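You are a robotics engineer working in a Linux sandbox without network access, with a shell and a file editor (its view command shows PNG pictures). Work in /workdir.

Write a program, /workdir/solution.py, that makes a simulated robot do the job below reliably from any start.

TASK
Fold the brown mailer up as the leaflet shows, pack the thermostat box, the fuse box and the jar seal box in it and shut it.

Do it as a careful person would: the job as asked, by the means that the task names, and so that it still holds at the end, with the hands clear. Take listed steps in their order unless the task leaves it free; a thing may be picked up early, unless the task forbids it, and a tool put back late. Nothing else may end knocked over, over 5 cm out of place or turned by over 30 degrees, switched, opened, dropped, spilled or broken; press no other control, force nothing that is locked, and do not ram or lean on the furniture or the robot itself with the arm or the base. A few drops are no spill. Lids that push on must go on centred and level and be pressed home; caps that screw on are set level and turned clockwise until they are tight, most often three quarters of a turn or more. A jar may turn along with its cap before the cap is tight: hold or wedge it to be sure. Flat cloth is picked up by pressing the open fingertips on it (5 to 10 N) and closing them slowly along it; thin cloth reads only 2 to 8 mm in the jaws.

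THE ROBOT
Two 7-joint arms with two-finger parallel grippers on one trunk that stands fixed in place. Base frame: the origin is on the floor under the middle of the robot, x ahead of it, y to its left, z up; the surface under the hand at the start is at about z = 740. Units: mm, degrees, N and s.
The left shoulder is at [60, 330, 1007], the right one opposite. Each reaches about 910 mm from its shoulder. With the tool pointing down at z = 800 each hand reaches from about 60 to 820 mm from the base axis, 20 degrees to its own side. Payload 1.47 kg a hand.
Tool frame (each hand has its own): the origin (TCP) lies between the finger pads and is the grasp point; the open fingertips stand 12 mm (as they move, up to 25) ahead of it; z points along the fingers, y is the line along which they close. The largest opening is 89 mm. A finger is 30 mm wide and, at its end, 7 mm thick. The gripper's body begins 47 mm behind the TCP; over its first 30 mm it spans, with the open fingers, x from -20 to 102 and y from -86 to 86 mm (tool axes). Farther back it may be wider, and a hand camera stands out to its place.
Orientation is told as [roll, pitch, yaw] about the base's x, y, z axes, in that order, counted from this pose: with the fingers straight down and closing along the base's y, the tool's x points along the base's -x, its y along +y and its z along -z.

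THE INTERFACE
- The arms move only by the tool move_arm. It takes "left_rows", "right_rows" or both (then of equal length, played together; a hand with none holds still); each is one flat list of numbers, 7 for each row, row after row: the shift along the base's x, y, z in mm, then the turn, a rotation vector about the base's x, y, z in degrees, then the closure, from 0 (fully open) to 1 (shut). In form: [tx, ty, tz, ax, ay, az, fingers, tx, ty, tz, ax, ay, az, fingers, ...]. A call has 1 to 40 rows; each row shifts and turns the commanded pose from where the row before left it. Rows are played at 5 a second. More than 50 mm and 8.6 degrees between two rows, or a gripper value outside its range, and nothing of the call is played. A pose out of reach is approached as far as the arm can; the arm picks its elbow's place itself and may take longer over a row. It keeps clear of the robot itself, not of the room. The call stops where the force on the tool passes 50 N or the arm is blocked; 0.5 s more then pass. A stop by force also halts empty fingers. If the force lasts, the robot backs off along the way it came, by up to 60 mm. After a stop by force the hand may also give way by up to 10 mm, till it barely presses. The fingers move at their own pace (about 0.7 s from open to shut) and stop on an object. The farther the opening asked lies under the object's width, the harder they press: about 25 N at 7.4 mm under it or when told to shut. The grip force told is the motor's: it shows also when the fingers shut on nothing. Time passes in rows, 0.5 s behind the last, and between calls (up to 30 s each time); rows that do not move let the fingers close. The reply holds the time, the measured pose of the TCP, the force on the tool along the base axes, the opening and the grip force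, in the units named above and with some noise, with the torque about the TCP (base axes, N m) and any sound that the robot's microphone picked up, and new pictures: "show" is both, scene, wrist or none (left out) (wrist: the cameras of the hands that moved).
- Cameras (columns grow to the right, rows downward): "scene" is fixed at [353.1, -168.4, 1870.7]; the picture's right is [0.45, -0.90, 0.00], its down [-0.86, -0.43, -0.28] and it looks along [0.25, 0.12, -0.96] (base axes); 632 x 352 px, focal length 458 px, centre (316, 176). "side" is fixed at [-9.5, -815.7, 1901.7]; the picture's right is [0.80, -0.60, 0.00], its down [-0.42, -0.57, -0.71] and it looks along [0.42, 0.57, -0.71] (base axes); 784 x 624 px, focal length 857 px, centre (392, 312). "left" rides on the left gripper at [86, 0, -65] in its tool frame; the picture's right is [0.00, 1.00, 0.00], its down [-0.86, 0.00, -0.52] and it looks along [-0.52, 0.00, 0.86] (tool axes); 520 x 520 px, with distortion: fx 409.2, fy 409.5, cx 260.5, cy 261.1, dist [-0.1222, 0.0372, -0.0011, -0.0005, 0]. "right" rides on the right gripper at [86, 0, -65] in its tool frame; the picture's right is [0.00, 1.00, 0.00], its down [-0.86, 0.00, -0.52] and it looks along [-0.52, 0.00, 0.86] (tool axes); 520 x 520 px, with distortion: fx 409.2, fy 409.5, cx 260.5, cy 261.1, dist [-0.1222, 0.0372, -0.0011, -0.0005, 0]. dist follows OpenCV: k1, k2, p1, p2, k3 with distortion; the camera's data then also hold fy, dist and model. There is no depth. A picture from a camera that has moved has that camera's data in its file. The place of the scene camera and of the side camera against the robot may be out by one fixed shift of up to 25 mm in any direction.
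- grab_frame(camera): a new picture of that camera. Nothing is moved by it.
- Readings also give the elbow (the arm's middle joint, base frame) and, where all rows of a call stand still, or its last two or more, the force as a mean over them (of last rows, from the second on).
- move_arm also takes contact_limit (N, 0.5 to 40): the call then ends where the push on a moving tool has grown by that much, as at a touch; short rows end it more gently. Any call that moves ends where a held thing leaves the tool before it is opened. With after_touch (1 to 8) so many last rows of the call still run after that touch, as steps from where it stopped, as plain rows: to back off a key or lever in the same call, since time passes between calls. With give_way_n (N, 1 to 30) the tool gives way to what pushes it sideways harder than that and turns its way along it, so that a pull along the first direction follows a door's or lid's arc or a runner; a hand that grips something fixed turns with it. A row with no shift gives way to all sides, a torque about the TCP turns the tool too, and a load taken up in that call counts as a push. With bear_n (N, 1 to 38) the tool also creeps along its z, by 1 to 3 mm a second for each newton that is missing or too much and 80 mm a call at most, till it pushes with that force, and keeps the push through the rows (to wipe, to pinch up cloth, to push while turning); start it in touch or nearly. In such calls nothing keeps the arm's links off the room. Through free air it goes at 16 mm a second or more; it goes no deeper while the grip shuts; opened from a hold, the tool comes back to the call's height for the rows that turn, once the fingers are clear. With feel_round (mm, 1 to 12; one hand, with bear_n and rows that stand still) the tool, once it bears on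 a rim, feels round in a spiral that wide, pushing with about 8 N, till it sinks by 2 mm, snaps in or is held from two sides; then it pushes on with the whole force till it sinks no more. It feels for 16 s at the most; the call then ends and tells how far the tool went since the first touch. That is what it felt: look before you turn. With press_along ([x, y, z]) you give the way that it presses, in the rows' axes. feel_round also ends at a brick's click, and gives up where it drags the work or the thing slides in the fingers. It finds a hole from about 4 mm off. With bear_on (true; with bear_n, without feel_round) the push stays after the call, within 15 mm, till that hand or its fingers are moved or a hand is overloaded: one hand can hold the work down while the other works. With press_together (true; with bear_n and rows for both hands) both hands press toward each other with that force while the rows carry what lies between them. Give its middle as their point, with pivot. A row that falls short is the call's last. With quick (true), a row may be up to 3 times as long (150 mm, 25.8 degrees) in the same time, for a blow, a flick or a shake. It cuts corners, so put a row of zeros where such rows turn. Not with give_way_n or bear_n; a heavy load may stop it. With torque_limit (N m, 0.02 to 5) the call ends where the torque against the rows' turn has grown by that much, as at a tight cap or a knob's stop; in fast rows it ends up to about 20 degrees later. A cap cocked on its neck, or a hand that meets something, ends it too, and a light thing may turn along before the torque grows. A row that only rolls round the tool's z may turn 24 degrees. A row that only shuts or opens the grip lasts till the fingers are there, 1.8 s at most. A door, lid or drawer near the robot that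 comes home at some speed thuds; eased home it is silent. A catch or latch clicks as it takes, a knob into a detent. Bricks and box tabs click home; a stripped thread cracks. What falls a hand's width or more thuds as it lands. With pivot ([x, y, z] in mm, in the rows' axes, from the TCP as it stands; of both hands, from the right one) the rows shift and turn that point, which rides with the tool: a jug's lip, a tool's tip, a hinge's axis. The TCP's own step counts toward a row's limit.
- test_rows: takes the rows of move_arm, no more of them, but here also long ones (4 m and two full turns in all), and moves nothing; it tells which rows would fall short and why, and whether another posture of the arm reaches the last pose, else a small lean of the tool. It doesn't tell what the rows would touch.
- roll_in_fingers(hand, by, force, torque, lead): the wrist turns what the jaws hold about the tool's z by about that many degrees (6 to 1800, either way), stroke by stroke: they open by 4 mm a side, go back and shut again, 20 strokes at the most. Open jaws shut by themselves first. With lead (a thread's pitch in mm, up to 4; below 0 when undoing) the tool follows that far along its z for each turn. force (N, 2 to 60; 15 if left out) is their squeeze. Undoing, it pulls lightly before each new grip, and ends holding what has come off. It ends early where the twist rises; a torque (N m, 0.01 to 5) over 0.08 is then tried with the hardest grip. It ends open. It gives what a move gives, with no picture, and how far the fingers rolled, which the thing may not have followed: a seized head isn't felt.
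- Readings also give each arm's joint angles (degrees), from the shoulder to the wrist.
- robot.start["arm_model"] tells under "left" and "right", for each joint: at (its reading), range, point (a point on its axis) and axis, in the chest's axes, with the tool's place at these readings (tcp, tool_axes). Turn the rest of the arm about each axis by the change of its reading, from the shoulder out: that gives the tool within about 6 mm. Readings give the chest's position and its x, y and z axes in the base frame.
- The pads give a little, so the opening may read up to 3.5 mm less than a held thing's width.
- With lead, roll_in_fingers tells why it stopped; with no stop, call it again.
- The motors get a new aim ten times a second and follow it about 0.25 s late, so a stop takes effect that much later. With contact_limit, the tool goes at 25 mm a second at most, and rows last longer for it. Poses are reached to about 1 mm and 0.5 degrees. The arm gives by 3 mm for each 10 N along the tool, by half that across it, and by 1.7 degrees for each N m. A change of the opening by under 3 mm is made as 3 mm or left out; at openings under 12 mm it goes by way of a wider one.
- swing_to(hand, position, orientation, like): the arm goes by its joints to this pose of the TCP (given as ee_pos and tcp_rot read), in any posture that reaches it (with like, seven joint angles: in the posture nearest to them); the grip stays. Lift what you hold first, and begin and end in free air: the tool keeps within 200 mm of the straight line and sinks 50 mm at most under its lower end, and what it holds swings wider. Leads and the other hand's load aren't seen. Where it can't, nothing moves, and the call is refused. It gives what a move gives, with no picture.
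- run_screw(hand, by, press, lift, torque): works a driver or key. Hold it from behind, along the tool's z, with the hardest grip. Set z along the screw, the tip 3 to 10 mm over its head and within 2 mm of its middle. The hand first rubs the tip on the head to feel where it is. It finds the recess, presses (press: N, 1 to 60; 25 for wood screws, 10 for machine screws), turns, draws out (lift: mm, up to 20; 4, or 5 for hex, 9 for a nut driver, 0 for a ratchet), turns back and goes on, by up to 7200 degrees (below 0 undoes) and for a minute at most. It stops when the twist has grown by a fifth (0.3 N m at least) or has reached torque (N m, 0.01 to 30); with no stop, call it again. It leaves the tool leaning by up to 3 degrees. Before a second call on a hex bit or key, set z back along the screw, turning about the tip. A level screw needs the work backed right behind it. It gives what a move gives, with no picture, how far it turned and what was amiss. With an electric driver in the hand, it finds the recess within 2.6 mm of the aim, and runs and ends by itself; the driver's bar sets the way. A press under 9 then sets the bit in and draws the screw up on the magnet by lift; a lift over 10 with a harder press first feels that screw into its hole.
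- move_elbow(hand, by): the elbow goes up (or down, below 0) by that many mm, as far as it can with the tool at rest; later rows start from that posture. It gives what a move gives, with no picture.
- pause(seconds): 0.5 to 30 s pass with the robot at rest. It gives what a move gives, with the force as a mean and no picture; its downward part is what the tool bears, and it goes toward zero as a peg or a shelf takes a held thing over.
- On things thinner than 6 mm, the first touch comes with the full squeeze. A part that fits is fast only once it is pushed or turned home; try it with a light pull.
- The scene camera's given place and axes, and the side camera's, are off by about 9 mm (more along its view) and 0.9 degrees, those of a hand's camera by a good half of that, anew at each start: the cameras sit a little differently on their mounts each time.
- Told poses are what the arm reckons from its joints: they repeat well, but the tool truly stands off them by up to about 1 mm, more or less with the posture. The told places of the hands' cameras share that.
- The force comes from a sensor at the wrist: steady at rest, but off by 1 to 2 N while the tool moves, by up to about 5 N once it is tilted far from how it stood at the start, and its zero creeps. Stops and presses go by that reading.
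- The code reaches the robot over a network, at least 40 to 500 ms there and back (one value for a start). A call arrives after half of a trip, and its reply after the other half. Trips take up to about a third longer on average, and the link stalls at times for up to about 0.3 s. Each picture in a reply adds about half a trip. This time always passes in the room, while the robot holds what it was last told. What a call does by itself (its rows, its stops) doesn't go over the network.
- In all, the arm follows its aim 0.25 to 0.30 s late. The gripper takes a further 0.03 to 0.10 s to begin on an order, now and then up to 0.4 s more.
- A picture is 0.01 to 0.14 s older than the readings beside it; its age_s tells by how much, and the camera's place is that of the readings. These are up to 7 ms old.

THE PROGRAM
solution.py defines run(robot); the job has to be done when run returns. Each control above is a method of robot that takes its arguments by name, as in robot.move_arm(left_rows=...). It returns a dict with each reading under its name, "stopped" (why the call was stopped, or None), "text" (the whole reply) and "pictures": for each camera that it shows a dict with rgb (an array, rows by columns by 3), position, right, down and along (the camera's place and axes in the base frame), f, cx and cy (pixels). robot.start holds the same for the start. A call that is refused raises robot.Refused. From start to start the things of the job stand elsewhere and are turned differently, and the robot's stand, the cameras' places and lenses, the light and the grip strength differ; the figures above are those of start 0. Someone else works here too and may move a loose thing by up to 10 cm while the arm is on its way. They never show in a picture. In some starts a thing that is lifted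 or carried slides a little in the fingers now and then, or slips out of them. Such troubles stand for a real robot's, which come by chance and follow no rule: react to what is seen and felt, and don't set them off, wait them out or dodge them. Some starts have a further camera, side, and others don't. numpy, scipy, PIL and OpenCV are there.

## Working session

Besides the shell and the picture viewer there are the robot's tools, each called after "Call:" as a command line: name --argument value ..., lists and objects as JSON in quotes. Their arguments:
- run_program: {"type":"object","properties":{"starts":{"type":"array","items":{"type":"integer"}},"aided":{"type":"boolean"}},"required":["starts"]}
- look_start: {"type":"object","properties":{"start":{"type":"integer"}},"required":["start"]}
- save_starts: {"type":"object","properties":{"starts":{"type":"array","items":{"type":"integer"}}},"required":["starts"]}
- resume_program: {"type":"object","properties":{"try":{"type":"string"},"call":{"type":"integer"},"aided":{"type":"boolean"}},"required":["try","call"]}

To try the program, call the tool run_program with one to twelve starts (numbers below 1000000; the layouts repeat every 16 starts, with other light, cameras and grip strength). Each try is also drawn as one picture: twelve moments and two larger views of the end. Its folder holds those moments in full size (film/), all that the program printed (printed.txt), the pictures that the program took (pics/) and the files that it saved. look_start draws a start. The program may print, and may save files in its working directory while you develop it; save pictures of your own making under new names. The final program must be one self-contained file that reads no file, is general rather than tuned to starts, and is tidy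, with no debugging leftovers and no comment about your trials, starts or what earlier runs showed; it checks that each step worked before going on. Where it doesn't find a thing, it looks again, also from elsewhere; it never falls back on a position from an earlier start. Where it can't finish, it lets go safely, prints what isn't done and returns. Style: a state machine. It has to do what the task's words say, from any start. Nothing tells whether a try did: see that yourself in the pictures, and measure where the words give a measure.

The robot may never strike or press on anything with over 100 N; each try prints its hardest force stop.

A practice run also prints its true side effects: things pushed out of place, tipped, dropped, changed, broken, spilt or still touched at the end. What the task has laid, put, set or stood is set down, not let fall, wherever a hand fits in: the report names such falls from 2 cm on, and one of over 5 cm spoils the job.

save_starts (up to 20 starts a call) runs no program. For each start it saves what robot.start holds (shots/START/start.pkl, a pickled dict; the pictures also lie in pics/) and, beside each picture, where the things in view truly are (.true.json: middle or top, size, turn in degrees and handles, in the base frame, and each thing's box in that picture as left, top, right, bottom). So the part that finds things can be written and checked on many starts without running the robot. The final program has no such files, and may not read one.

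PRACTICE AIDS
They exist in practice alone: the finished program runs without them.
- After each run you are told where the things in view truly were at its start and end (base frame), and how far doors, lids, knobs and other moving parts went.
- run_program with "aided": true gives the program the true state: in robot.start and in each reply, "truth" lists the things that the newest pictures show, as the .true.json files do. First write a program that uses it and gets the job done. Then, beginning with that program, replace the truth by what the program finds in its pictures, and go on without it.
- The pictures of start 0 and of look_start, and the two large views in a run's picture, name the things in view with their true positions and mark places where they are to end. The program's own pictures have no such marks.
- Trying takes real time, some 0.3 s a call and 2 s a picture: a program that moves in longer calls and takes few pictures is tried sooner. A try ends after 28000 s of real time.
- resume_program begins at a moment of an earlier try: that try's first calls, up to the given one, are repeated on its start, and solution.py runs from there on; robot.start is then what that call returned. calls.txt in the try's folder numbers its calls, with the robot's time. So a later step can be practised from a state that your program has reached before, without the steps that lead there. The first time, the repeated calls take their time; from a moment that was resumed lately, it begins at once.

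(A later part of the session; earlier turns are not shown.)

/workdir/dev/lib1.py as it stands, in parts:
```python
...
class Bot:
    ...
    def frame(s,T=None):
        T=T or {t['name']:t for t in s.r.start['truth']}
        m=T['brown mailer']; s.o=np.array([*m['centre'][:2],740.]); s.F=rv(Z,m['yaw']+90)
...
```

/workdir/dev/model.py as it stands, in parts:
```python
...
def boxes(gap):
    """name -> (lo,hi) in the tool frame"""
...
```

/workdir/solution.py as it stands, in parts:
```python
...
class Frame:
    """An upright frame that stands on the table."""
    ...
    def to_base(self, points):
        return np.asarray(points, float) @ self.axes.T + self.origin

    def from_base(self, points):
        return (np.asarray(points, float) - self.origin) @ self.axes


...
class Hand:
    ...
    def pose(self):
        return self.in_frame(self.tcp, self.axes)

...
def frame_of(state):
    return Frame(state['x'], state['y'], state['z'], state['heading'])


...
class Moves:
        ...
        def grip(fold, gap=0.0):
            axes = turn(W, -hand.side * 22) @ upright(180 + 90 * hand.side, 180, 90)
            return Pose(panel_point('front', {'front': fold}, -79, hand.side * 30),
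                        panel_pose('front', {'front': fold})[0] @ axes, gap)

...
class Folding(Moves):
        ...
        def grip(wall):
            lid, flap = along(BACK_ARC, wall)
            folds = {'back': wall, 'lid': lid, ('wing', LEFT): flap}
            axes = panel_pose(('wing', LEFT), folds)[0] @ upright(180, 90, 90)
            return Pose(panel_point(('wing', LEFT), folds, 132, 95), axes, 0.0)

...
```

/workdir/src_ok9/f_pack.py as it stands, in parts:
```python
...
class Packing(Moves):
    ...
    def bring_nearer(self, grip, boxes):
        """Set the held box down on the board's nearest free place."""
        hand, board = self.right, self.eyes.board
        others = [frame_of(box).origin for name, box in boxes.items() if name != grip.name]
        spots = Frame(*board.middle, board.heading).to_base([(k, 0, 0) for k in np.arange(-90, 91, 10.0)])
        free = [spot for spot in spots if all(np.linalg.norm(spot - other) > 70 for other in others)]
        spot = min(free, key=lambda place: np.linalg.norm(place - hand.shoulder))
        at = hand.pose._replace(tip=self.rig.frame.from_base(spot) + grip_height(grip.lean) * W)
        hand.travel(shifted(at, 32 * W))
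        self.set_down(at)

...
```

```bash
cd /workdir && sed -n '462,876p' solution.py
```

```text
# ---------------------------------------------------------------------------------- pictures

class View:
    """One picture. Its colours are kept as warmth (red over blue), greenness and brightness."""

    def __init__(self, camera, picture):
        self.camera = camera
        self.position = np.array(picture['position'], float)
        self.axes = np.array([picture['right'], picture['down'], picture['along']], float).T
        self.focal = vec(picture['f'], picture.get('fy', picture['f']))
        self.centre = vec(picture['cx'], picture['cy']) - 0.5
        self.dist = np.array(picture.get('dist', np.zeros(5)), float)
        rgb = cv2.GaussianBlur(np.asarray(picture['rgb'], np.float32), (0, 0), 0.7)
        red, green, blue = np.log(rgb + 8).transpose(2, 0, 1)
        self.colour = np.dstack([red - blue, green - (red + blue) / 2, green])
        self.dark = np.maximum(red, green) < np.log(44)
        self.hidden = np.zeros(self.dark.shape, np.uint8)

    def mounted(self, state):
        """The camera's place and axes with the correction that the state holds for it."""
        fix = np.array([state.get((self.camera, i), 0.0) for i in range(6)])
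        return (self.position + self.axes @ fix[:3],
                self.axes @ Rotation.from_rotvec(np.radians(fix[3:])).as_matrix())

    def project(self, points, state):
        position, axes = self.mounted(state)
        seen = (points - position) @ axes
        flat = np.clip(seen[..., :2] / np.maximum(seen[..., 2:], 10.0), -2, 2)
        x, y = flat[..., 0], flat[..., 1]
        k1, k2, p1, p2, k3 = self.dist
        r2 = x * x + y * y
        scale = 1 + r2 * (k1 + r2 * (k2 + r2 * k3))
        return self.centre + self.focal * np.stack(
            [x * scale + 2 * p1 * x * y + p2 * (r2 + 2 * x * x),
             y * scale + 2 * p2 * x * y + p1 * (r2 + 2 * y * y)], -1)

    def shows(self, pixels, margin=0.0):
        return ((pixels >= margin) & (pixels <= vec(*self.dark.shape[::-1]) - 1 - margin)).all(-1)

    def cover(self, solids, state):
        """The mask of the pixels that convex solids cover."""
        mask = np.zeros(self.dark.shape, np.uint8)
        for points in solids:
            hull = cv2.convexHull(np.round(16 * self.project(points, state)).astype(np.int32))
            cv2.fillConvexPoly(mask, hull, 1, shift=4)
        return mask

    def hide(self, solids, state):
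        """Mark what lies behind solids as not seen."""
        ahead = [points for points in solids if np.min((points - self.position) @ self.axes[:, 2]) > 15]
        self.hidden |= cv2.dilate(self.cover(ahead, state), np.ones((7, 7), np.uint8))


def sample(image, pixels):
    return ndimage.map_coordinates(image, [pixels[..., 1], pixels[..., 0]], float, order=1, mode='nearest')


class Plan:
    """A grid of points on a level plane, to look at a picture from straight above."""

    def __init__(self, low, high, z, pitch):
        self.low, self.z, self.pitch = np.asarray(low, float)[:2], z, pitch
        y, x = np.mgrid[low[1]:high[1]:pitch, low[0]:high[0]:pitch]
        self.points = np.dstack([x, y, np.full_like(x, z, float)])

    def spread(self, view, image, state):
        """An image of the view on the grid, and where the view shows the grid."""
        pixels = view.project(self.points, state).astype(np.float32)
        seen = view.shows(pixels) & (cv2.remap(view.hidden, pixels, None, cv2.INTER_NEAREST) == 0)
        return cv2.remap(image, pixels, None, cv2.INTER_LINEAR), seen

    def place(self, cell):
        return vec(*(self.low + self.pitch * np.asarray(cell, float)), self.z)


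def prism(outline, low, high, pitch):
    """Points along the lower and the upper rim of a convex outline, and the rim's way at each."""
    corners = np.array(outline, float)
    rim = [(a + k * (b - a), unit(b - a)) for a, b in zip(corners, np.roll(corners, -1, 0))
           for k in np.linspace(0.02, 0.98, 2 + int(np.linalg.norm(b - a) / pitch))]
    return (np.array([(*point, z) for z in (low, high) for point, _ in rim]),
            np.array([(*way, 0) for _ in range(2) for _, way in rim]))


def frame_of(state):
    return Frame(state['x'], state['y'], state['z'], state['heading'])


class Model:
    """A thing made of convex solids whose places follow from a state, a dict of numbers."""

    def __init__(self, prisms, pose_of):
        self.prisms, self.pose_of = prisms, pose_of

    def placed(self, state):
        """The rim points of each solid in the base frame, and the rims' ways."""
        frame = frame_of(state)
        solids, ways = [], []
        for name, (points, way) in self.prisms.items():
            axes, shift = self.pose_of(name, state)
            solids.append(frame.to_base(points @ axes.T + shift))
            ways.append(way @ (frame.axes @ axes).T)
        return solids, np.vstack(ways)


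def silhouette(view, solids, ways, state):
    """Which rim points lie on the outline in a view, their pixels and the outward normals."""
    points = np.vstack(solids)
    pixels = view.project(points, state)
    normals = (view.project(points + ways, state) - pixels) @ [[0, 1], [-1, 0]]
    normals /= np.linalg.norm(normals, axis=1, keepdims=True) + 1e-9
    mask = view.cover(solids, state)
    normals[sample(mask, pixels + 2 * normals) > 0.5] *= -1
    outer = np.max([sample(mask, pixels + k * normals) for k in (1.5, 3.5, 6)], axis=0) < 0.5
    chosen = np.flatnonzero(outer & view.shows(pixels, 8) & (sample(mask, pixels - 2 * normals) > 0.5))
    return chosen, pixels[chosen], normals[chosen]


def find_edges(view, likeness, pixels, normals, reach):
    """How far along each normal the likeness falls from 1 to 0, whether it does, and if in sight."""
    offsets = np.arange(-reach - 3, reach + 4)
    line = pixels[:, None] + offsets[:, None] * normals[:, None]
    like = sample(likeness, line)
    fall = (like[:, :-4] + like[:, 1:-3] - like[:, 3:-1] - like[:, 4:]) / 2
    hidden = ndimage.maximum_filter1d(sample(view.hidden, line) > 0.3, 7, axis=1)[:, 2:-2]
    merit = np.where(hidden, 0, fall) * np.exp(-0.5 * (offsets[2:-2] / reach) ** 2)
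    best, rows = 1 + np.argmax(merit[:, 1:-1], axis=1), np.arange(len(pixels))
    before, peak, after = (fall[rows, best + k] for k in (-1, 0, 1))
    between = np.clip(0.5 * (after - before) / np.maximum(2 * peak - before - after, 1e-3), -0.5, 0.5)
    return offsets[2 + best] + between, (peak > 0.35) & ~hidden[rows, best], ~hidden[:, reach + 1]


def agreement(model, state, sights):
    """The share of a model's outline in sight that has an edge within about 2 mm."""
    solids, ways = model.placed(state)
    matched = in_sight = 0
    for view, likeness in sights:
        chosen, pixels, normals = silhouette(view, solids, ways, state)
        offset, found, clear = find_edges(view, likeness, pixels, normals, 6)
        scale = view.focal[0] / np.linalg.norm(np.vstack(solids)[chosen] - view.position, axis=1)
        matched += np.sum(found & clear & (np.abs(offset) < np.maximum(2 * scale, 1.8)))
        in_sight += np.sum(clear)
    return matched / max(in_sight, 30)


def fit(model, state, spreads, sights, reaches=(16, 12, 8, 5, 4, 3)):
    """Move a model's outline onto the edges that sights, pairs of a view and a likeness, show.

    spreads tells for each free number of the state how far off it may be. Returns the new state
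    and its agreement with the sights.
    """
    keys, prior, state = list(spreads), state, {**dict.fromkeys(spreads, 0.0), **state}
    spread = np.array([spreads[key] for key in keys], float)
    for reach in reaches:
        solids, ways = model.placed(state)
        nudged = [{**state, key: state[key] + 0.05} for key in keys]
        moved = [np.vstack(model.placed(other)[0]) for other in nudged]
        slopes = [np.diag(1 / spread)]
        misses = [np.array([prior.get(key, 0.0) - state[key] for key in keys]) / spread]
        for view, likeness in sights:
            chosen, pixels, normals = silhouette(view, solids, ways, state)
            offset, found, _ = find_edges(view, likeness, pixels, normals, reach)
            weight = found / np.sqrt(1 + (4 * offset / reach) ** 2) / 2.0
            slopes.append(np.stack([((view.project(points[chosen], other) - pixels) * normals).sum(1)
                                    for points, other in zip(moved, nudged)], 1) / 0.05 * weight[:, None])
            misses.append(offset * weight)
        step = np.linalg.lstsq(np.vstack(slopes), np.concatenate(misses), rcond=None)[0]
        state.update({key: state[key] + change for key, change in zip(keys, step)})
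    return state, agreement(model, state, sights)


# ---------------------------------------------------------------------------------- seeing

MAILER = Model({name: prism(panel.outline, 0, CARD, 9.0) for name, panel in PANELS.items()}, panel_pose)
BOXES = {name: Model({name: prism(rectangle(-kind.length / 2, kind.length / 2, -kind.width / 2, kind.width / 2),
                                  0, kind.height, 3.0)}, lambda *_: (np.eye(3), np.zeros(3)))
         for name, kind in ITEMS.items()}
Patch = namedtuple('Patch', 'middle length width heading')
LOOSE = {'x': 10.0, 'y': 10.0, 'heading': 5.0}
BENCH = (250, -480), (1100, 750)
BOARD_TOP = 10.0
CAMERA_AT, CAMERA_AIM = vec(86, 0, -65), unit((-0.44, 0, 0.90))

# Warmth, greenness and brightness as they differ from the table's: where a likeness begins and is full.
SHADES = {
    'card': [(0, 0.0, 0.42), (0, 0.95, 0.75), (1, -0.2, -0.1), (1, 0.3, 0.2)],
    'board': [(1, 0.06, 0.18), (0, 0.3, 0.15)],
    'yellow': [(0, 0.3, 0.85), (1, 0.12, 0.24)],
    'pink': [(1, 0.0, -0.22)],
    'white': [(0, 0.25, 0.15), (1, 0.14, 0.07), (1, -0.14, -0.07), (2, -0.05, 0.27)],
    'shaded white': [(0, 0.25, 0.15), (1, 0.22, 0.08), (1, -0.14, -0.07)],
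}


def likeness(view, table, thing):
    """How like a thing's colour each pixel is, given the table's warmth and greenness."""
    grey = (np.abs(view.colour[..., :2] - table) < (0.1, 0.05)).all(-1) & ~view.dark & (view.hidden == 0)
    colour = view.colour - vec(*table, np.median(view.colour[grey, 2]) if grey.any() else 0.0)
    ramps = [np.clip((colour[..., i] - zero) / (one - zero), 0, 1) for i, zero, one in SHADES[thing]]
    return (np.prod(ramps, axis=0) * ~view.dark).astype(np.float32)


def table_colour(views, state):
    """The warmth and greenness of the table round the mailer."""
    plan = Plan((state['x'] - 100, state['y'] - 320), (state['x'] + 300, state['y'] + 320), TABLE, 6.0)
    colours = []
    for view in views:
        colour, seen = plan.spread(view, view.colour, state)
        colours.append(colour[seen & (colour[..., 2] > np.log(60)), :2])
    colours = np.vstack(colours)
    if len(colours) < 100:
        raise StepFailed(f'the {views[0].camera} camera does not show the table')
    return np.median(colours[colours[:, 0] < np.percentile(colours[:, 0], 10) + 0.2], axis=0)


def search(sights, state, headings):
    """The mailer's place that suits the pictures best, by sliding its outline over the table."""
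    plan, half, best = Plan(*BENCH, TABLE, 4.0), 80, (-np.inf, state)
    votes = [np.prod(plan.spread(view, 2 * like - 1, state), axis=0) for view, like in sights]
    for heading in headings:
        solids, _ = MAILER.placed({**state, 'heading': heading})
        score = 0.0
        for (view, _), vote in zip(sights, votes):
            eye = view.mounted(state)[0]
            shadow = np.zeros((2 * half + 1,) * 2, np.float32)
            for points in solids:
                cast = eye + (points - eye) * (eye[2] - TABLE) / np.maximum(eye[2] - points[:, 2:], 30)
                cells = (cast[:, :2] - (state['x'], state['y'])) / plan.pitch + half
                cv2.fillConvexPoly(shadow, cv2.convexHull(np.round(cells).astype(np.int32)), 1)
            score = score + cv2.filter2D(vote, -1, shadow, borderType=cv2.BORDER_CONSTANT)
        row, column = np.unravel_index(np.argmax(score), score.shape)
        if score[row, column] > best[0]:
            x, y, _ = plan.place((column, row))
            best = score[row, column], {**state, 'x': x, 'y': y, 'heading': heading}
    return best[1]


def likeliest(sights, state, choices):
    """The state with that choice of folds at which the mailer covers most card and least else."""
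    votes = [(2 * like - 1) * (view.hidden == 0) for view, like in sights]

    def change(folds):
        return sum(abs(angle - state.get(name, 0.0)) for name, angle in folds.items())

    def score(folds):
        solids, _ = MAILER.placed({**state, **folds})
        covered = sum(vote[view.cover(solids, state) > 0].sum() for (view, _), vote in zip(sights, votes))
        return covered - change(folds)

    return {**state, **max(choices, key=score)}


def settle(sights, state, unsure):
    """Fit the mailer's place and its creased folds to the sights, trying the unsure folds first."""
    def spreads():
        return {**LOOSE, **{name: 2.0 for name in PANELS if name in state}}

    for _ in range(2 if unsure else 0):
        for choices in unsure:
            state = likeliest(sights, state, choices)
        state, _ = fit(MAILER, state, spreads(), sights, (16, 12, 8))
    return fit(MAILER, state, spreads(), sights)


def patches(view, like, state, z):
    """The rectangles round the patches of a likeness, taken to lie on a level."""
    plan = Plan(*BENCH, z, 1.5)
    on_plan, seen = plan.spread(view, like, state)
    mask = cv2.morphologyEx(((on_plan > 0.55) & seen).view(np.uint8), cv2.MORPH_CLOSE, np.ones((3, 3)))
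    for contour in cv2.findContours(mask, cv2.RETR_EXTERNAL, cv2.CHAIN_APPROX_SIMPLE)[0]:
        middle, size, angle = cv2.minAreaRect(contour)
        if min(size) > 6:
            yield Patch(plan.place(middle), plan.pitch * (max(size) + 1), plan.pitch * (min(size) + 1),
                        angle + 90 * (size[1] > size[0]))


def distance_to(patch, points):
    """How far points lie outside a patch, seen from above."""
    local = Frame(*patch.middle, patch.heading).from_base(points)[:, :2]
    return np.linalg.norm(np.maximum(np.abs(local) - (patch.length / 2, patch.width / 2), 0), axis=1)


def table_edge(views, state):
    """Where the table ends toward the robot: the first fall of brightness, in most views."""
    plan = Plan((state['x'] - 300, state['y'] - 220), (state['x'] - 30, state['y'] + 260), TABLE, 1.0)
    found = []
    for view in views:
        card = cv2.dilate(view.cover(MAILER.placed(state)[0], state), np.ones((9, 9), np.uint8))
        bright, seen = plan.spread(view, np.where(card, np.nan, view.colour[..., 2]), state)
        bright = np.ma.array(bright, mask=~seen | np.isnan(bright))
        rise = bright[:, 4:] - bright[:, :-4]
        profile = np.ma.median(rise, axis=0).filled(0) * (rise.count(axis=0) > 40)
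        peaks = np.flatnonzero((profile > 0.12) & (profile == ndimage.maximum_filter1d(profile, 9)))
        found += [plan.low[0] + 2 + peak for peak in peaks[-1:]]
    if len(found) < 3:
        raise StepFailed("the table's edge was not seen")
    return float(np.median(found))


def looking_at(target, axes, distance):
    """The pose from which the hand's camera sees a point, clear of the fingers."""
    tcp = target - axes @ (distance * CAMERA_AIM + CAMERA_AT)
    return Pose(tcp + tip_ahead(FULL_GAP) * axes[:, 2], axes, FULL_GAP)


class Eyes:
    """The cameras and what they have shown: the mailer's state, the table's edge, the board."""

    def __init__(self, rig):
        self.rig = rig
        self.state = {'x': 600.0, 'y': 180.0, 'z': TABLE, 'heading': 0.0}
        self.table = {}
        self.edge = None
        self.board = None

    def view(self, camera):
        view = View(camera, self.rig.robot.grab_frame(camera=camera)['pictures'][camera])
        view.hide(self.rig.left.solids() + self.rig.right.solids(), self.state)
        if camera not in self.table:
            self.table[camera] = table_colour([view], self.state)
        return view

    def sights(self, views, thing='card'):
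        return [(view, likeness(view, self.table[view.camera], thing)) for view in views]

    def keep(self, state):
        self.state = state
        self.rig.frame = frame_of(state)

    def fold(self, name):
        return self.state.get(name, 0.0)

    def find_blank(self, view):
        """Look for the flat blank in a view. Returns whether it is there."""
        sights = self.sights([view])
        state = search(sights, self.state, np.arange(-180, 180, 6.0))
        state, share = fit(MAILER, state, LOOSE, sights)
        if share > 0.6:
            self.keep(state)
        return share > 0.6

    def calibrate(self, views):
        """Find how the hands' cameras and the scene camera sit, from views of the flat blank."""
        for camera in self.table:
            self.table[camera] = table_colour([view for view in views if view.camera == camera], self.state)
        near = self.sights([view for view in views if view.camera != 'scene'])
        far = self.sights([view for view in views if view.camera == 'scene'])
        mounts = {(hand, i): 4.0 if i < 3 else 0.5 for hand in ('left', 'right') for i in range(6)}
        state = search(near, self.state, self.state['heading'] + np.arange(-4, 5, 2.0))
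        state, _ = fit(MAILER, state, {**LOOSE, **mounts}, near)
        state, _ = fit(MAILER, state, {('scene', i): 15.0 if i < 3 else 0.7 for i in range(6)}, far,
                       (24, 16, 12, 8, 5, 4, 3))
        if min(agreement(MAILER, state, [sight]) for sight in near + far) < 0.75:
            raise StepFailed('the views of the blank do not agree')
        self.keep(state)
        self.edge = table_edge(views, state)
        self.find_board(far[0][0])

    def find_board(self, view):
        found = patches(*self.sights([view], 'board')[0], self.state, TABLE + BOARD_TOP)
        self.board = max((patch for patch in found if patch.width > 60), key=lambda patch: patch.length,
                         default=self.board)

    def locate(self, *hands, **options):
        return self.follow(self.sights([self.view(name) for name in ['scene'] + [h.name for h in hands]]),
                           **options)

    def follow(self, sights, unsure=()):
        """Bring the mailer's place and folds up to date. Returns whether it was recognised.

        unsure holds, for each part that may be far from where it was, the sets of folds to try.
        """
        frame = self.rig.frame
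        guess = {**self.state, 'x': frame.origin[0], 'y': frame.origin[1], 'heading': frame.heading}
        state, share = settle(sights, guess, unsure)
        for _ in range(2):
            if share > 0.8:
                break
            guess = search(sights, guess, frame.heading + np.arange(-60, 61, 5.0))
            state, share = max((state, share), settle(sights, guess, unsure), key=lambda pair: pair[1])
        if share > 0.6:
            self.keep(state)
        return share > 0.6

    def fit_box(self, name, guess, view, spreads):
        """The best fit of a small box near a guess, and its agreement with the view."""
        return max((fit(BOXES[name], guess, spreads, self.sights([view], shade), (24, 16, 12, 8, 5, 4))
                    for shade in ITEMS[name].shades), key=lambda pair: pair[1])

    def spot(self, name, view):
        """The state of a small box in a view, or None. Of like things, that by the board counts."""
        kind, fits = ITEMS[name], []
        for patch in [patch for shade in kind.shades for patch in
                      patches(*self.sights([view], shade)[0], self.state, TABLE + BOARD_TOP + kind.height)]:
            astray = self.off_board(patch.middle)
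            if (-10 < patch.length - kind.length < 28 and -6 < patch.width - kind.width < 24
                    and self.edge < patch.middle[0] < self.edge + 390
                    and (astray < 125 or patch.middle[1] > self.board.middle[1])):
                for heading in (patch.heading, patch.heading + 90):
                    guess = {**self.state, 'x': patch.middle[0], 'y': patch.middle[1],
                             'z': TABLE + BOARD_TOP * (astray <= 0), 'heading': heading}
                    box, share = self.fit_box(name, guess, view, {**LOOSE, 'z': 0.5})
                    if share > 0.45:
                        fits.append((share - astray / 200, box))
        return max(fits, key=lambda pair: pair[0], default=(0.0, None))[1]

    def refine(self, name, box, view):
        """The state of a small box in a view if it is still about where it was, or None."""
        box, share = self.fit_box(name, box, view, LOOSE)
        return box if share > 0.35 else None

    def off_board(self, place):
        return distance_to(self.board, place[None])[0]
```

```bash
cd /workdir && python3 - <<'E'
import ast,re,collections
s=open('solution.py').read(); t=ast.parse(s)
names=collections.Counter(re.findall(r'[A-Za-z_]\w*',s))
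for n in ast.walk(t):
    if isinstance(n,(ast.FunctionDef,ast.ClassDef)) and names[n.name]<2: print('unused def',n.name)
    if isinstance(n,ast.FunctionDef):
        st={x.id for x in ast.walk(n) if isinstance(x,ast.Name) and isinstance(x.ctx,ast.Store)}|{a.arg for a in n.args.args}
        ld={x.id for x in ast.walk(n) if isinstance(x,ast.Name) and isinstance(x.ctx,ast.Load)}
        if st-ld-{'_','self'}: print(n.name,st-ld-{'_','self'})
for n in t.body:
    if isinstance(n,ast.Assign):
        for x in ast.walk(n.targets[0]):
            if isinstance(x,ast.Name) and names[x.id]<2: print('unused const',x.id)
for a in set(re.findall(r'self\.(\w+) =',s)):
    if len(re.findall(r'\.'+a+r'\b',s))<2: print('unused attr',a)
E
```

```text
(no output)
```

```bash
cd /workdir && python3 - <<'E'
p='src/f_pack.py'; s=open(p).read()
old=s[s.index("        hand, board = self.right, self.eyes.board\n"):s.index("        at = hand.pose._replace(tip=self.rig.frame.from_base(spot)")]
new='''        def merit(place):
            room = min([70.0] + [np.linalg.norm(place - other) for other in others])
            return room, -np.linalg.norm(place - hand.shoulder)

        hand, board = self.right, self.eyes.board
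        others = [frame_of(box).origin for name, box in boxes.items() if name != grip.name]
        spots = Frame(*board.middle, board.heading).to_base([(k, 0, 0) for k in np.arange(-90, 91, 10.0)])
        spot = max(spots, key=merit)
'''
s=s.replace(old,new); open(p,'w').write(s)
E
./build.sh final && rm -rf src_ok9 && cp -r src src_ok9 && cp solution.py final_a.py && sed -n '/def bring_nearer/,/def put_in/p' solution.py
```

```text
    def bring_nearer(self, grip, boxes):
        """Set the held box down on the board's nearest free place."""
        def merit(place):
            room = min([70.0] + [np.linalg.norm(place - other) for other in others])
            return room, -np.linalg.norm(place - hand.shoulder)

        hand, board = self.right, self.eyes.board
        others = [frame_of(box).origin for name, box in boxes.items() if name != grip.name]
        spots = Frame(*board.middle, board.heading).to_base([(k, 0, 0) for k in np.arange(-90, 91, 10.0)])
        spot = max(spots, key=merit)
        at = hand.pose._replace(tip=self.rig.frame.from_base(spot) + grip_height(grip.lean) * W)
        hand.travel(shifted(at, 32 * W))
        self.set_down(at)

    def put_in(self, name, lean):
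```

Call:
run_program --starts '[400,401,403,404,406,407,408,409,410,411,413,414]'

```text
start 400: the program ran to its end; ended at 1058 s after 483 calls; force stops 0; side effects: none; picture: runs/112_start400/film.png
truly, at the start (base frame, mm): brown mailer middle [551.0, 137.0, 741.0], turned -112.0 degrees; thermostat box middle [724.0, -325.0, 758.0], turned -130.0 degrees; brown mailer inside top [555.0, 135.0, 743.0], turned -112.0 degrees; fuse box middle [663.0, -273.0, 758.0], turned -130.0 degrees; jar seal box middle [602.0, -222.0, 758.0], turned -130.0 degrees; brown mailer right front ear middle [438.0, 63.0, 741.0], turned to -0.0 degrees (shut 90.0, open 0.0); brown mailer front wall middle [480.0, 166.0, 741.0], turned to 0.0 degrees (shut 90.0, open 0.0); brown mailer right outer wall middle [505.0, 23.0, 741.0], turned to -0.0 degrees (shut 90.0, open 0.0); brown mailer right wall top middle [493.0, -7.0, 741.0], turned to -0.0 degrees (shut 90.0, open 0.0); brown mailer right inner wall middle [481.0, -36.0, 741.0], turned to -0.0 degrees (shut 90.0, open 0.0); spares order board middle [659.0, -270.0, 745.0], turned -130.0 degrees; brown mailer right back ear middle [580.0, 5.0, 741.0], turned to 0.0 degrees (shut 90.0, open 0.0); brown mailer left front ear middle [523.0, 268.0, 741.0], turned to -0.0 degrees (shut 90.0, open 0.0); brown mailer back wall middle [624.0, 107.0, 741.0], turned to -0.0 degrees (shut 90.0, open 0.0); brown mailer left outer wall middle [598.0, 250.0, 741.0], turned to -0.0 degrees (shut 90.0, open 0.0); brown mailer right lid wing middle [655.0, -17.0, 741.0], turned to 0.0 degrees (shut 90.0, open 0.0)
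truly, at the end (base frame, mm): brown mailer middle [572.0, 114.0, 741.0], turned -87.0 degrees; thermostat box middle [573.0, 121.0, 751.0], turned -176.0 degrees; brown mailer inside top [576.0, 114.0, 743.0], turned -87.0 degrees; fuse box middle [571.0, 164.0, 751.0], turned -176.0 degrees; jar seal box middle [575.0, 72.0, 751.0], turned -176.0 degrees; brown mailer right wall top middle [577.0, 24.0, 799.0], turned to 92.8 degrees (shut 90.0, open 0.0); brown mailer left wall top middle [566.0, 204.0, 799.0], turned to 92.6 degrees (shut 90.0, open 0.0); brown mailer right front ear middle [549.0, 22.0, 769.0], turned to 89.4 degrees (shut 90.0, open 0.0); brown mailer right outer wall middle [577.0, 20.0, 771.0], turned to 89.5 degrees (shut 90.0, open 0.0); brown mailer right lid wing middle [578.0, 32.0, 776.0], turned to 90.3 degrees (shut 90.0, open 0.0); brown mailer left outer wall middle [566.0, 207.0, 771.0], turned to 89.5 degrees (shut 90.0, open 0.0); brown mailer left lid wing middle [568.0, 196.0, 776.0], turned to 88.9 degrees (shut 90.0, open 0.0); brown mailer right inner wall middle [577.0, 28.0, 771.0], turned to 86.5 degrees (shut 90.0, open 0.0); brown mailer left inner wall middle [567.0, 200.0, 771.0], turned to 86.7 degrees (shut 90.0, open 0.0); brown mailer left front ear middle [538.0, 202.0, 769.0], turned to 89.4 degrees (shut 90.0, open 0.0); brown mailer left back ear middle [593.0, 205.0, 769.0], turned to 89.4 degrees (shut 90.0, open 0.0)
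truly, parts that move: brown mailer right front ear turns from 90 (shut) to 0 (open) degrees: -0 at the start, -41 to 156.2 on the way, 89.4 at the end; brown mailer front wall turns from 90 (shut) to 0 (open) degrees: 0 at the start, 0 to 150.5 on the way, 89.1 at the end; brown mailer right outer wall turns from 90 (shut) to 0 (open) degrees: -0 at the start, -10.7 to 90.4 on the way, 89.5 at the end; brown mailer right wall top turns from 90 (shut) to 0 (open) degrees: -0 at the start, -0.4 to 99.3 on the way, 92.8 at the end; brown mailer right inner wall turns from 90 (shut) to 0 (open) degrees: -0 at the start, -0 to 105.3 on the way, 86.5 at the end; brown mailer right back ear turns from 90 (shut) to 0 (open) degrees: 0 at the start, -48.6 to 154.1 on the way, 89.4 at the end; brown mailer left front ear turns from 90 (shut) to 0 (open) degrees: -0 at the start, -41 to 154.2 on the way, 89.4 at the end; brown mailer back wall turns from 90 (shut) to 0 (open) degrees: -0 at the start, -0 to 99.4 on the way, 91.3 at the end
back wall: the back wall has sprung back
The mailer is folded, packed and shut.

start 401: the program ran to its end; ended at 1172 s after 549 calls; force stops 0; side effects: none; picture: runs/112_start401/film.png
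truly, at the start (base frame, mm): brown mailer middle [603.0, 178.0, 741.0], turned -85.0 degrees; thermostat box middle [866.0, -160.0, 758.0], turned -98.0 degrees; brown mailer inside top [607.0, 178.0, 743.0], turned -85.0 degrees; fuse box middle [787.0, -149.0, 758.0], turned -98.0 degrees; jar seal box middle [708.0, -138.0, 758.0], turned -98.0 degrees; blue plug middle [630.0, -389.0, 746.0], turned 90.0 degrees; blue plug middle [630.0, -431.0, 746.0], turned 90.0 degrees; brown mailer front wall middle [526.0, 172.0, 741.0], turned to 0.0 degrees (shut 90.0, open 0.0); brown mailer left front ear middle [518.0, 282.0, 741.0], turned to -0.0 degrees (shut 90.0, open 0.0); brown mailer right inner wall middle [618.0, -8.0, 741.0], turned to -0.0 degrees (shut 90.0, open 0.0); yellow plug middle [630.0, -474.0, 746.0], turned 90.0 degrees; brown mailer right front ear middle [536.0, 61.0, 741.0], turned to -0.0 degrees (shut 90.0, open 0.0); blue lead middle [719.0, -410.0, 743.0]; brown mailer right wall top middle [616.0, 23.0, 741.0], turned to -0.0 degrees (shut 90.0, open 0.0); brown mailer left outer wall middle [594.0, 300.0, 741.0], turned to -0.0 degrees (shut 90.0, open 0.0); spares order board middle [782.0, -148.0, 745.0], turned -98.0 degrees
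truly, at the end (base frame, mm): brown mailer middle [581.0, 106.0, 741.0], turned -88.0 degrees; thermostat box middle [584.0, 111.0, 751.0], turned -178.0 degrees; brown mailer inside top [585.0, 106.0, 743.0], turned -88.0 degrees; fuse box middle [581.0, 155.0, 751.0], turned -179.0 degrees; jar seal box middle [583.0, 61.0, 751.0], turned -178.0 degrees; brown mailer right wall top middle [583.0, 15.0, 799.0], turned to 92.6 degrees (shut 90.0, open 0.0); brown mailer left wall top middle [578.0, 196.0, 799.0], turned to 92.9 degrees (shut 90.0, open 0.0); brown mailer right front ear middle [555.0, 15.0, 769.0], turned to 89.4 degrees (shut 90.0, open 0.0); brown mailer right outer wall middle [583.0, 12.0, 771.0], turned to 89.5 degrees (shut 90.0, open 0.0); brown mailer left outer wall middle [578.0, 199.0, 771.0], turned to 89.5 degrees (shut 90.0, open 0.0); brown mailer right lid wing middle [584.0, 23.0, 776.0], turned to 88.9 degrees (shut 90.0, open 0.0); brown mailer left lid wing middle [579.0, 188.0, 776.0], turned to 89.5 degrees (shut 90.0, open 0.0); brown mailer right inner wall middle [583.0, 19.0, 771.0], turned to 86.7 degrees (shut 90.0, open 0.0); brown mailer left inner wall middle [578.0, 192.0, 771.0], turned to 86.4 degrees (shut 90.0, open 0.0); brown mailer left front ear middle [550.0, 195.0, 769.0], turned to 89.4 degrees (shut 90.0, open 0.0); brown mailer left back ear middle [605.0, 196.0, 769.0], turned to 89.4 degrees (shut 90.0, open 0.0)
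truly, parts that move: brown mailer front wall turns from 90 (shut) to 0 (open) degrees: 0 at the start, 0 to 147.4 on the way, 89.1 at the end; brown mailer left front ear turns from 90 (shut) to 0 (open) degrees: -0 at the start, -28.6 to 155.8 on the way, 89.4 at the end; brown mailer right inner wall turns from 90 (shut) to 0 (open) degrees: -0 at the start, -0 to 108.9 on the way, 86.7 at the end; brown mailer right front ear turns from 90 (shut) to 0 (open) degrees: -0 at the start, -28.6 to 155.8 on the way, 89.4 at the end; brown mailer right wall top turns from 90 (shut) to 0 (open) degrees: -0 at the start, -0.3 to 98.4 on the way, 92.6 at the end; brown mailer left outer wall turns from 90 (shut) to 0 (open) degrees: -0 at the start, -0 to 90.4 on the way, 89.5 at the end; brown mailer left wall top turns from 90 (shut) to 0 (open) degrees: -0 at the start, -0 to 98.7 on the way, 92.9 at the end; brown mailer back wall turns from 90 (shut) to 0 (open) degrees: -0 at the start, -0 to 99.3 on the way, 91.3 at the end
back wall: the back wall has sprung back
shut: the lid does not go down
The mailer is folded, packed and shut.

start 403: the program ran to its end; ended at 1017 s after 485 calls; force stops 0; side effects: none; picture: runs/112_start403/film.png
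truly, at the start (base frame, mm): brown mailer middle [650.0, 199.0, 741.0], turned -95.0 degrees; thermostat box middle [742.0, -243.0, 758.0], turned -155.0 degrees; brown mailer inside top [654.0, 199.0, 743.0], turned -95.0 degrees; fuse box middle [708.0, -171.0, 758.0], turned -155.0 degrees; jar seal box middle [674.0, -98.0, 758.0], turned -155.0 degrees; spares order board middle [706.0, -166.0, 745.0], turned -155.0 degrees; brown mailer right inner wall middle [635.0, 14.0, 741.0], turned to -0.0 degrees (shut 90.0, open 0.0); brown mailer right wall top middle [638.0, 45.0, 741.0], turned to -0.0 degrees (shut 90.0, open 0.0); brown mailer right front ear middle [565.0, 94.0, 741.0], turned to -0.0 degrees (shut 90.0, open 0.0); brown mailer right outer wall middle [640.0, 77.0, 741.0], turned to -0.0 degrees (shut 90.0, open 0.0); brown mailer front wall middle [572.0, 205.0, 741.0], turned to 0.0 degrees (shut 90.0, open 0.0); brown mailer left front ear middle [582.0, 316.0, 741.0], turned to -0.0 degrees (shut 90.0, open 0.0); brown mailer right back ear middle [717.0, 82.0, 741.0], turned to 0.0 degrees (shut 90.0, open 0.0); blue plug middle [680.0, -439.0, 746.0], turned 90.0 degrees; brown mailer left outer wall middle [659.0, 321.0, 741.0], turned to -0.0 degrees (shut 90.0, open 0.0); brown mailer left wall top middle [662.0, 354.0, 741.0], turned to -0.0 degrees (shut 90.0, open 0.0)
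truly, at the end (base frame, mm): brown mailer middle [610.0, 113.0, 741.0], turned -86.0 degrees; thermostat box middle [611.0, 118.0, 751.0], turned -177.0 degrees; brown mailer inside top [614.0, 113.0, 743.0], turned -86.0 degrees; fuse box middle [608.0, 162.0, 751.0], turned -177.0 degrees; jar seal box middle [613.0, 70.0, 751.0], turned -177.0 degrees; brown mailer right wall top middle [616.0, 23.0, 799.0], turned to 92.9 degrees (shut 90.0, open 0.0); brown mailer left wall top middle [604.0, 203.0, 799.0], turned to 92.7 degrees (shut 90.0, open 0.0); brown mailer right front ear middle [588.0, 21.0, 769.0], turned to 89.4 degrees (shut 90.0, open 0.0); brown mailer right outer wall middle [616.0, 20.0, 771.0], turned to 89.5 degrees (shut 90.0, open 0.0); brown mailer right lid wing middle [616.0, 31.0, 776.0], turned to 88.9 degrees (shut 90.0, open 0.0); brown mailer left outer wall middle [604.0, 206.0, 771.0], turned to 89.5 degrees (shut 90.0, open 0.0); brown mailer left lid wing middle [606.0, 195.0, 776.0], turned to 89.7 degrees (shut 90.0, open 0.0); brown mailer right inner wall middle [615.0, 27.0, 771.0], turned to 86.4 degrees (shut 90.0, open 0.0); brown mailer left inner wall middle [604.0, 199.0, 771.0], turned to 86.6 degrees (shut 90.0, open 0.0); brown mailer left front ear middle [576.0, 201.0, 769.0], turned to 89.4 degrees (shut 90.0, open 0.0); brown mailer left back ear middle [631.0, 205.0, 769.0], turned to 89.4 degrees (shut 90.0, open 0.0)
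truly, parts that move: brown mailer right inner wall turns from 90 (shut) to 0 (open) degrees: -0 at the start, -0 to 106.5 on the way, 86.4 at the end; brown mailer right wall top turns from 90 (shut) to 0 (open) degrees: -0 at the start, -0.2 to 99 on the way, 92.9 at the end; brown mailer right front ear turns from 90 (shut) to 0 (open) degrees: -0 at the start, -31.8 to 158.1 on the way, 89.4 at the end; brown mailer right outer wall turns from 90 (shut) to 0 (open) degrees: -0 at the start, -7.4 to 90.4 on the way, 89.5 at the end; brown mailer front wall turns from 90 (shut) to 0 (open) degrees: 0 at the start, 0 to 148.1 on the way, 89.1 at the end; brown mailer left front ear turns from 90 (shut) to 0 (open) degrees: -0 at the start, -31.8 to 154.8 on the way, 89.4 at the end; brown mailer right back ear turns from 90 (shut) to 0 (open) degrees: 0 at the start, -44.1 to 155.6 on the way, 89.4 at the end; brown mailer left outer wall turns from 90 (shut) to 0 (open) degrees: -0 at the start, -0 to 90.4 on the way, 89.5 at the end
back wall: the back wall has sprung back
pack: the fingers do not get down beside the thermostat box
The mailer is folded, packed and shut.

start 404: the program ran to its end; ended at 1224 s after 492 calls; force stops 1, the hardest at 50 N; side effects: none; picture: runs/112_start404/film.png
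truly, at the start (base frame, mm): brown mailer middle [573.0, 161.0, 741.0], turned -99.0 degrees; thermostat box middle [598.0, -121.0, 758.0], turned 101.0 degrees; brown mailer inside top [577.0, 160.0, 743.0], turned -99.0 degrees; fuse box middle [677.0, -105.0, 758.0], turned 101.0 degrees; jar seal box middle [755.0, -89.0, 758.0], turned 101.0 degrees; brown mailer left outer wall middle [592.0, 282.0, 741.0], turned to -0.0 degrees (shut 90.0, open 0.0); brown mailer left wall top middle [597.0, 314.0, 741.0], turned to -0.0 degrees (shut 90.0, open 0.0); brown mailer left inner wall middle [602.0, 345.0, 741.0], turned to -0.0 degrees (shut 90.0, open 0.0); brown mailer left front ear middle [515.0, 282.0, 741.0], turned to -0.0 degrees (shut 90.0, open 0.0); brown mailer left back ear middle [666.0, 258.0, 741.0], turned to 0.0 degrees (shut 90.0, open 0.0); brown mailer front wall middle [496.0, 173.0, 741.0], turned to 0.0 degrees (shut 90.0, open 0.0); brown mailer back wall middle [650.0, 148.0, 741.0], turned to -0.0 degrees (shut 90.0, open 0.0); brown mailer left lid wing middle [741.0, 238.0, 741.0], turned to 0.0 degrees (shut 90.0, open 0.0); brown mailer lid middle [725.0, 136.0, 741.0], turned to -0.0 degrees (shut 90.0, open 0.0); brown mailer right front ear middle [480.0, 63.0, 741.0], turned to -0.0 degrees (shut 90.0, open 0.0); brown mailer right outer wall middle [553.0, 40.0, 741.0], turned to -0.0 degrees (shut 90.0, open 0.0)
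truly, at the end (base frame, mm): brown mailer middle [573.0, 117.0, 741.0], turned -88.0 degrees; thermostat box middle [575.0, 120.0, 751.0], turned -178.0 degrees; brown mailer inside top [577.0, 117.0, 743.0], turned -88.0 degrees; fuse box middle [572.0, 163.0, 751.0], turned 3.0 degrees; jar seal box middle [576.0, 76.0, 751.0], turned 4.0 degrees; brown mailer right wall top middle [576.0, 27.0, 799.0], turned to 92.9 degrees (shut 90.0, open 0.0); brown mailer left wall top middle [569.0, 207.0, 799.0], turned to 92.5 degrees (shut 90.0, open 0.0); brown mailer right front ear middle [548.0, 26.0, 769.0], turned to 89.4 degrees (shut 90.0, open 0.0); brown mailer right outer wall middle [576.0, 24.0, 771.0], turned to 89.5 degrees (shut 90.0, open 0.0); brown mailer left outer wall middle [569.0, 211.0, 771.0], turned to 89.5 degrees (shut 90.0, open 0.0); brown mailer right lid wing middle [577.0, 35.0, 776.0], turned to 88.9 degrees (shut 90.0, open 0.0); brown mailer left lid wing middle [571.0, 199.0, 776.0], turned to 88.9 degrees (shut 90.0, open 0.0); brown mailer right inner wall middle [576.0, 31.0, 771.0], turned to 86.4 degrees (shut 90.0, open 0.0); brown mailer left inner wall middle [569.0, 203.0, 771.0], turned to 86.8 degrees (shut 90.0, open 0.0); brown mailer left front ear middle [541.0, 206.0, 769.0], turned to 89.4 degrees (shut 90.0, open 0.0); brown mailer left back ear middle [596.0, 208.0, 769.0], turned to 89.4 degrees (shut 90.0, open 0.0)
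truly, parts that move: brown mailer left outer wall turns from 90 (shut) to 0 (open) degrees: -0 at the start, -0 to 90.4 on the way, 89.5 at the end; brown mailer left wall top turns from 90 (shut) to 0 (open) degrees: -0 at the start, -0.1 to 95.2 on the way, 92.5 at the end; brown mailer left inner wall turns from 90 (shut) to 0 (open) degrees: -0 at the start, -0 to 111 on the way, 86.8 at the end; brown mailer left front ear turns from 90 (shut) to 0 (open) degrees: -0 at the start, -13.4 to 156 on the way, 89.4 at the end; brown mailer left back ear turns from 90 (shut) to 0 (open) degrees: 0 at the start, -54.2 to 147.5 on the way, 89.4 at the end; brown mailer front wall turns from 90 (shut) to 0 (open) degrees: 0 at the start, 0 to 141.5 on the way, 89.1 at the end; brown mailer back wall turns from 90 (shut) to 0 (open) degrees: -0 at the start, -0 to 92.9 on the way, 91.3 at the end; brown mailer left lid wing turns from 90 (shut) to 0 (open) degrees: 0 at the start, -37.8 to 164.2 on the way, 88.9 at the end
front wall: the right hand stopped: stopped in row 5 (left hand): the force on the tool passed its limit at 50 N (the readings are from after the stop); the commanded pose is now the measured one
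pack: the right hand stopped: stopped in row 24 (right hand): the held thing left the tool; the commanded pose is now the measured one
pack: the jar seal box is not between the fingers
The mailer is folded, packed and shut.

start 406: the program ran to its end; ended at 971 s after 465 calls; force stops 0; side effects: none; picture: runs/112_start406/film.png
truly, at the start (base frame, mm): brown mailer middle [574.0, 190.0, 741.0], turned -65.0 degrees; thermostat box middle [534.0, -219.0, 758.0], turned 122.0 degrees; brown mailer inside top [577.0, 191.0, 743.0], turned -65.0 degrees; fuse box middle [602.0, -176.0, 758.0], turned 122.0 degrees; jar seal box middle [670.0, -134.0, 758.0], turned 122.0 degrees; brown mailer front wall middle [503.0, 157.0, 741.0], turned to 0.0 degrees (shut 90.0, open 0.0); brown mailer left front ear middle [458.0, 258.0, 741.0], turned to -0.0 degrees (shut 90.0, open 0.0); brown mailer left outer wall middle [522.0, 301.0, 741.0], turned to -0.0 degrees (shut 90.0, open 0.0); brown mailer right front ear middle [551.0, 57.0, 741.0], turned to -0.0 degrees (shut 90.0, open 0.0); brown mailer left wall top middle [509.0, 330.0, 741.0], turned to -0.0 degrees (shut 90.0, open 0.0); brown mailer back wall middle [645.0, 223.0, 741.0], turned to -0.0 degrees (shut 90.0, open 0.0); brown mailer right outer wall middle [626.0, 79.0, 741.0], turned to -0.0 degrees (shut 90.0, open 0.0); brown mailer left back ear middle [596.0, 323.0, 741.0], turned to 0.0 degrees (shut 90.0, open 0.0); brown mailer left inner wall middle [495.0, 359.0, 741.0], turned to -0.0 degrees (shut 90.0, open 0.0); brown mailer right wall top middle [639.0, 49.0, 741.0], turned to -0.0 degrees (shut 90.0, open 0.0); brown mailer right back ear middle [690.0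, 121.0, 741.0], turned to 0.0 degrees (shut 90.0, open 0.0)
truly, at the end (base frame, mm): brown mailer middle [570.0, 113.0, 741.0], turned -87.0 degrees; thermostat box middle [571.0, 112.0, 751.0], turned -175.0 degrees; fuse box middle [569.0, 157.0, 751.0], turned -176.0 degrees; jar seal box middle [573.0, 71.0, 751.0], turned -176.0 degrees; brown mailer right wall top middle [575.0, 23.0, 799.0], turned to 93.0 degrees (shut 90.0, open 0.0); brown mailer left wall top middle [566.0, 203.0, 799.0], turned to 92.0 degrees (shut 90.0, open 0.0); brown mailer right outer wall middle [575.0, 19.0, 771.0], turned to 89.5 degrees (shut 90.0, open 0.0); brown mailer right lid wing middle [576.0, 31.0, 776.0], turned to 88.9 degrees (shut 90.0, open 0.0); brown mailer left outer wall middle [565.0, 206.0, 771.0], turned to 89.5 degrees (shut 90.0, open 0.0); brown mailer right inner wall middle [575.0, 26.0, 771.0], turned to 86.3 degrees (shut 90.0, open 0.0); brown mailer left lid wing middle [567.0, 195.0, 776.0], turned to 88.9 degrees (shut 90.0, open 0.0); brown mailer left inner wall middle [566.0, 199.0, 771.0], turned to 87.3 degrees (shut 90.0, open 0.0); brown mailer left front ear middle [537.0, 201.0, 769.0], turned to 89.4 degrees (shut 90.0, open 0.0); brown mailer left back ear middle [593.0, 204.0, 769.0], turned to 89.4 degrees (shut 90.0, open 0.0); brown mailer right back ear middle [602.0, 24.0, 769.0], turned to 89.4 degrees (shut 90.0, open 0.0); spares order board middle [606.0, -174.0, 745.0], turned 122.0 degrees
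truly, parts that move: brown mailer front wall turns from 90 (shut) to 0 (open) degrees: 0 at the start, 0 to 148.8 on the way, 89.1 at the end; brown mailer left front ear turns from 90 (shut) to 0 (open) degrees: -0 at the start, -34.3 to 155.7 on the way, 89.4 at the end; brown mailer left outer wall turns from 90 (shut) to 0 (open) degrees: -0 at the start, -0 to 90.4 on the way, 89.5 at the end; brown mailer right front ear turns from 90 (shut) to 0 (open) degrees: -0 at the start, -34.3 to 158.8 on the way, 89.4 at the end; brown mailer left wall top turns from 90 (shut) to 0 (open) degrees: -0 at the start, -0 to 98.7 on the way, 92 at the end; brown mailer back wall turns from 90 (shut) to 0 (open) degrees: -0 at the start, -0 to 98.9 on the way, 91.3 at the end; brown mailer right outer wall turns from 90 (shut) to 0 (open) degrees: -0 at the start, -6 to 90.4 on the way, 89.5 at the end; brown mailer left back ear turns from 90 (shut) to 0 (open) degrees: 0 at the start, -78.8 to 151.2 on the way, 89.4 at the end
back wall: the back wall has sprung back
The mailer is folded, packed and shut.

start 407: the program ran to its end; ended at 985 s after 458 calls; force stops 0; side effects: none; picture: runs/112_start407/film.png
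truly, at the start (base frame, mm): brown mailer middle [547.0, 150.0, 741.0], turned -108.0 degrees; thermostat box middle [725.0, -253.0, 758.0], turned -118.0 degrees; brown mailer inside top [551.0, 149.0, 743.0], turned -108.0 degrees; fuse box middle [654.0, -216.0, 758.0], turned -118.0 degrees; jar seal box middle [584.0, -178.0, 758.0], turned -118.0 degrees; brown mailer front wall middle [473.0, 175.0, 741.0], turned to 0.0 degrees (shut 90.0, open 0.0); brown mailer right inner wall middle [489.0, -27.0, 741.0], turned to -0.0 degrees (shut 90.0, open 0.0); brown mailer right front ear middle [440.0, 68.0, 741.0], turned to -0.0 degrees (shut 90.0, open 0.0); brown mailer right wall top middle [499.0, 3.0, 741.0], turned to -0.0 degrees (shut 90.0, open 0.0); brown mailer left front ear middle [509.0, 280.0, 741.0], turned to -0.0 degrees (shut 90.0, open 0.0); brown mailer right outer wall middle [509.0, 34.0, 741.0], turned to -0.0 degrees (shut 90.0, open 0.0); spares order board middle [650.0, -213.0, 745.0], turned -118.0 degrees; brown mailer left outer wall middle [585.0, 267.0, 741.0], turned to -0.0 degrees (shut 90.0, open 0.0); brown mailer back wall middle [621.0, 126.0, 741.0], turned to -0.0 degrees (shut 90.0, open 0.0); brown mailer right back ear middle [585.0, 21.0, 741.0], turned to 0.0 degrees (shut 90.0, open 0.0); brown mailer left wall top middle [595.0, 298.0, 741.0], turned to -0.0 degrees (shut 90.0, open 0.0)
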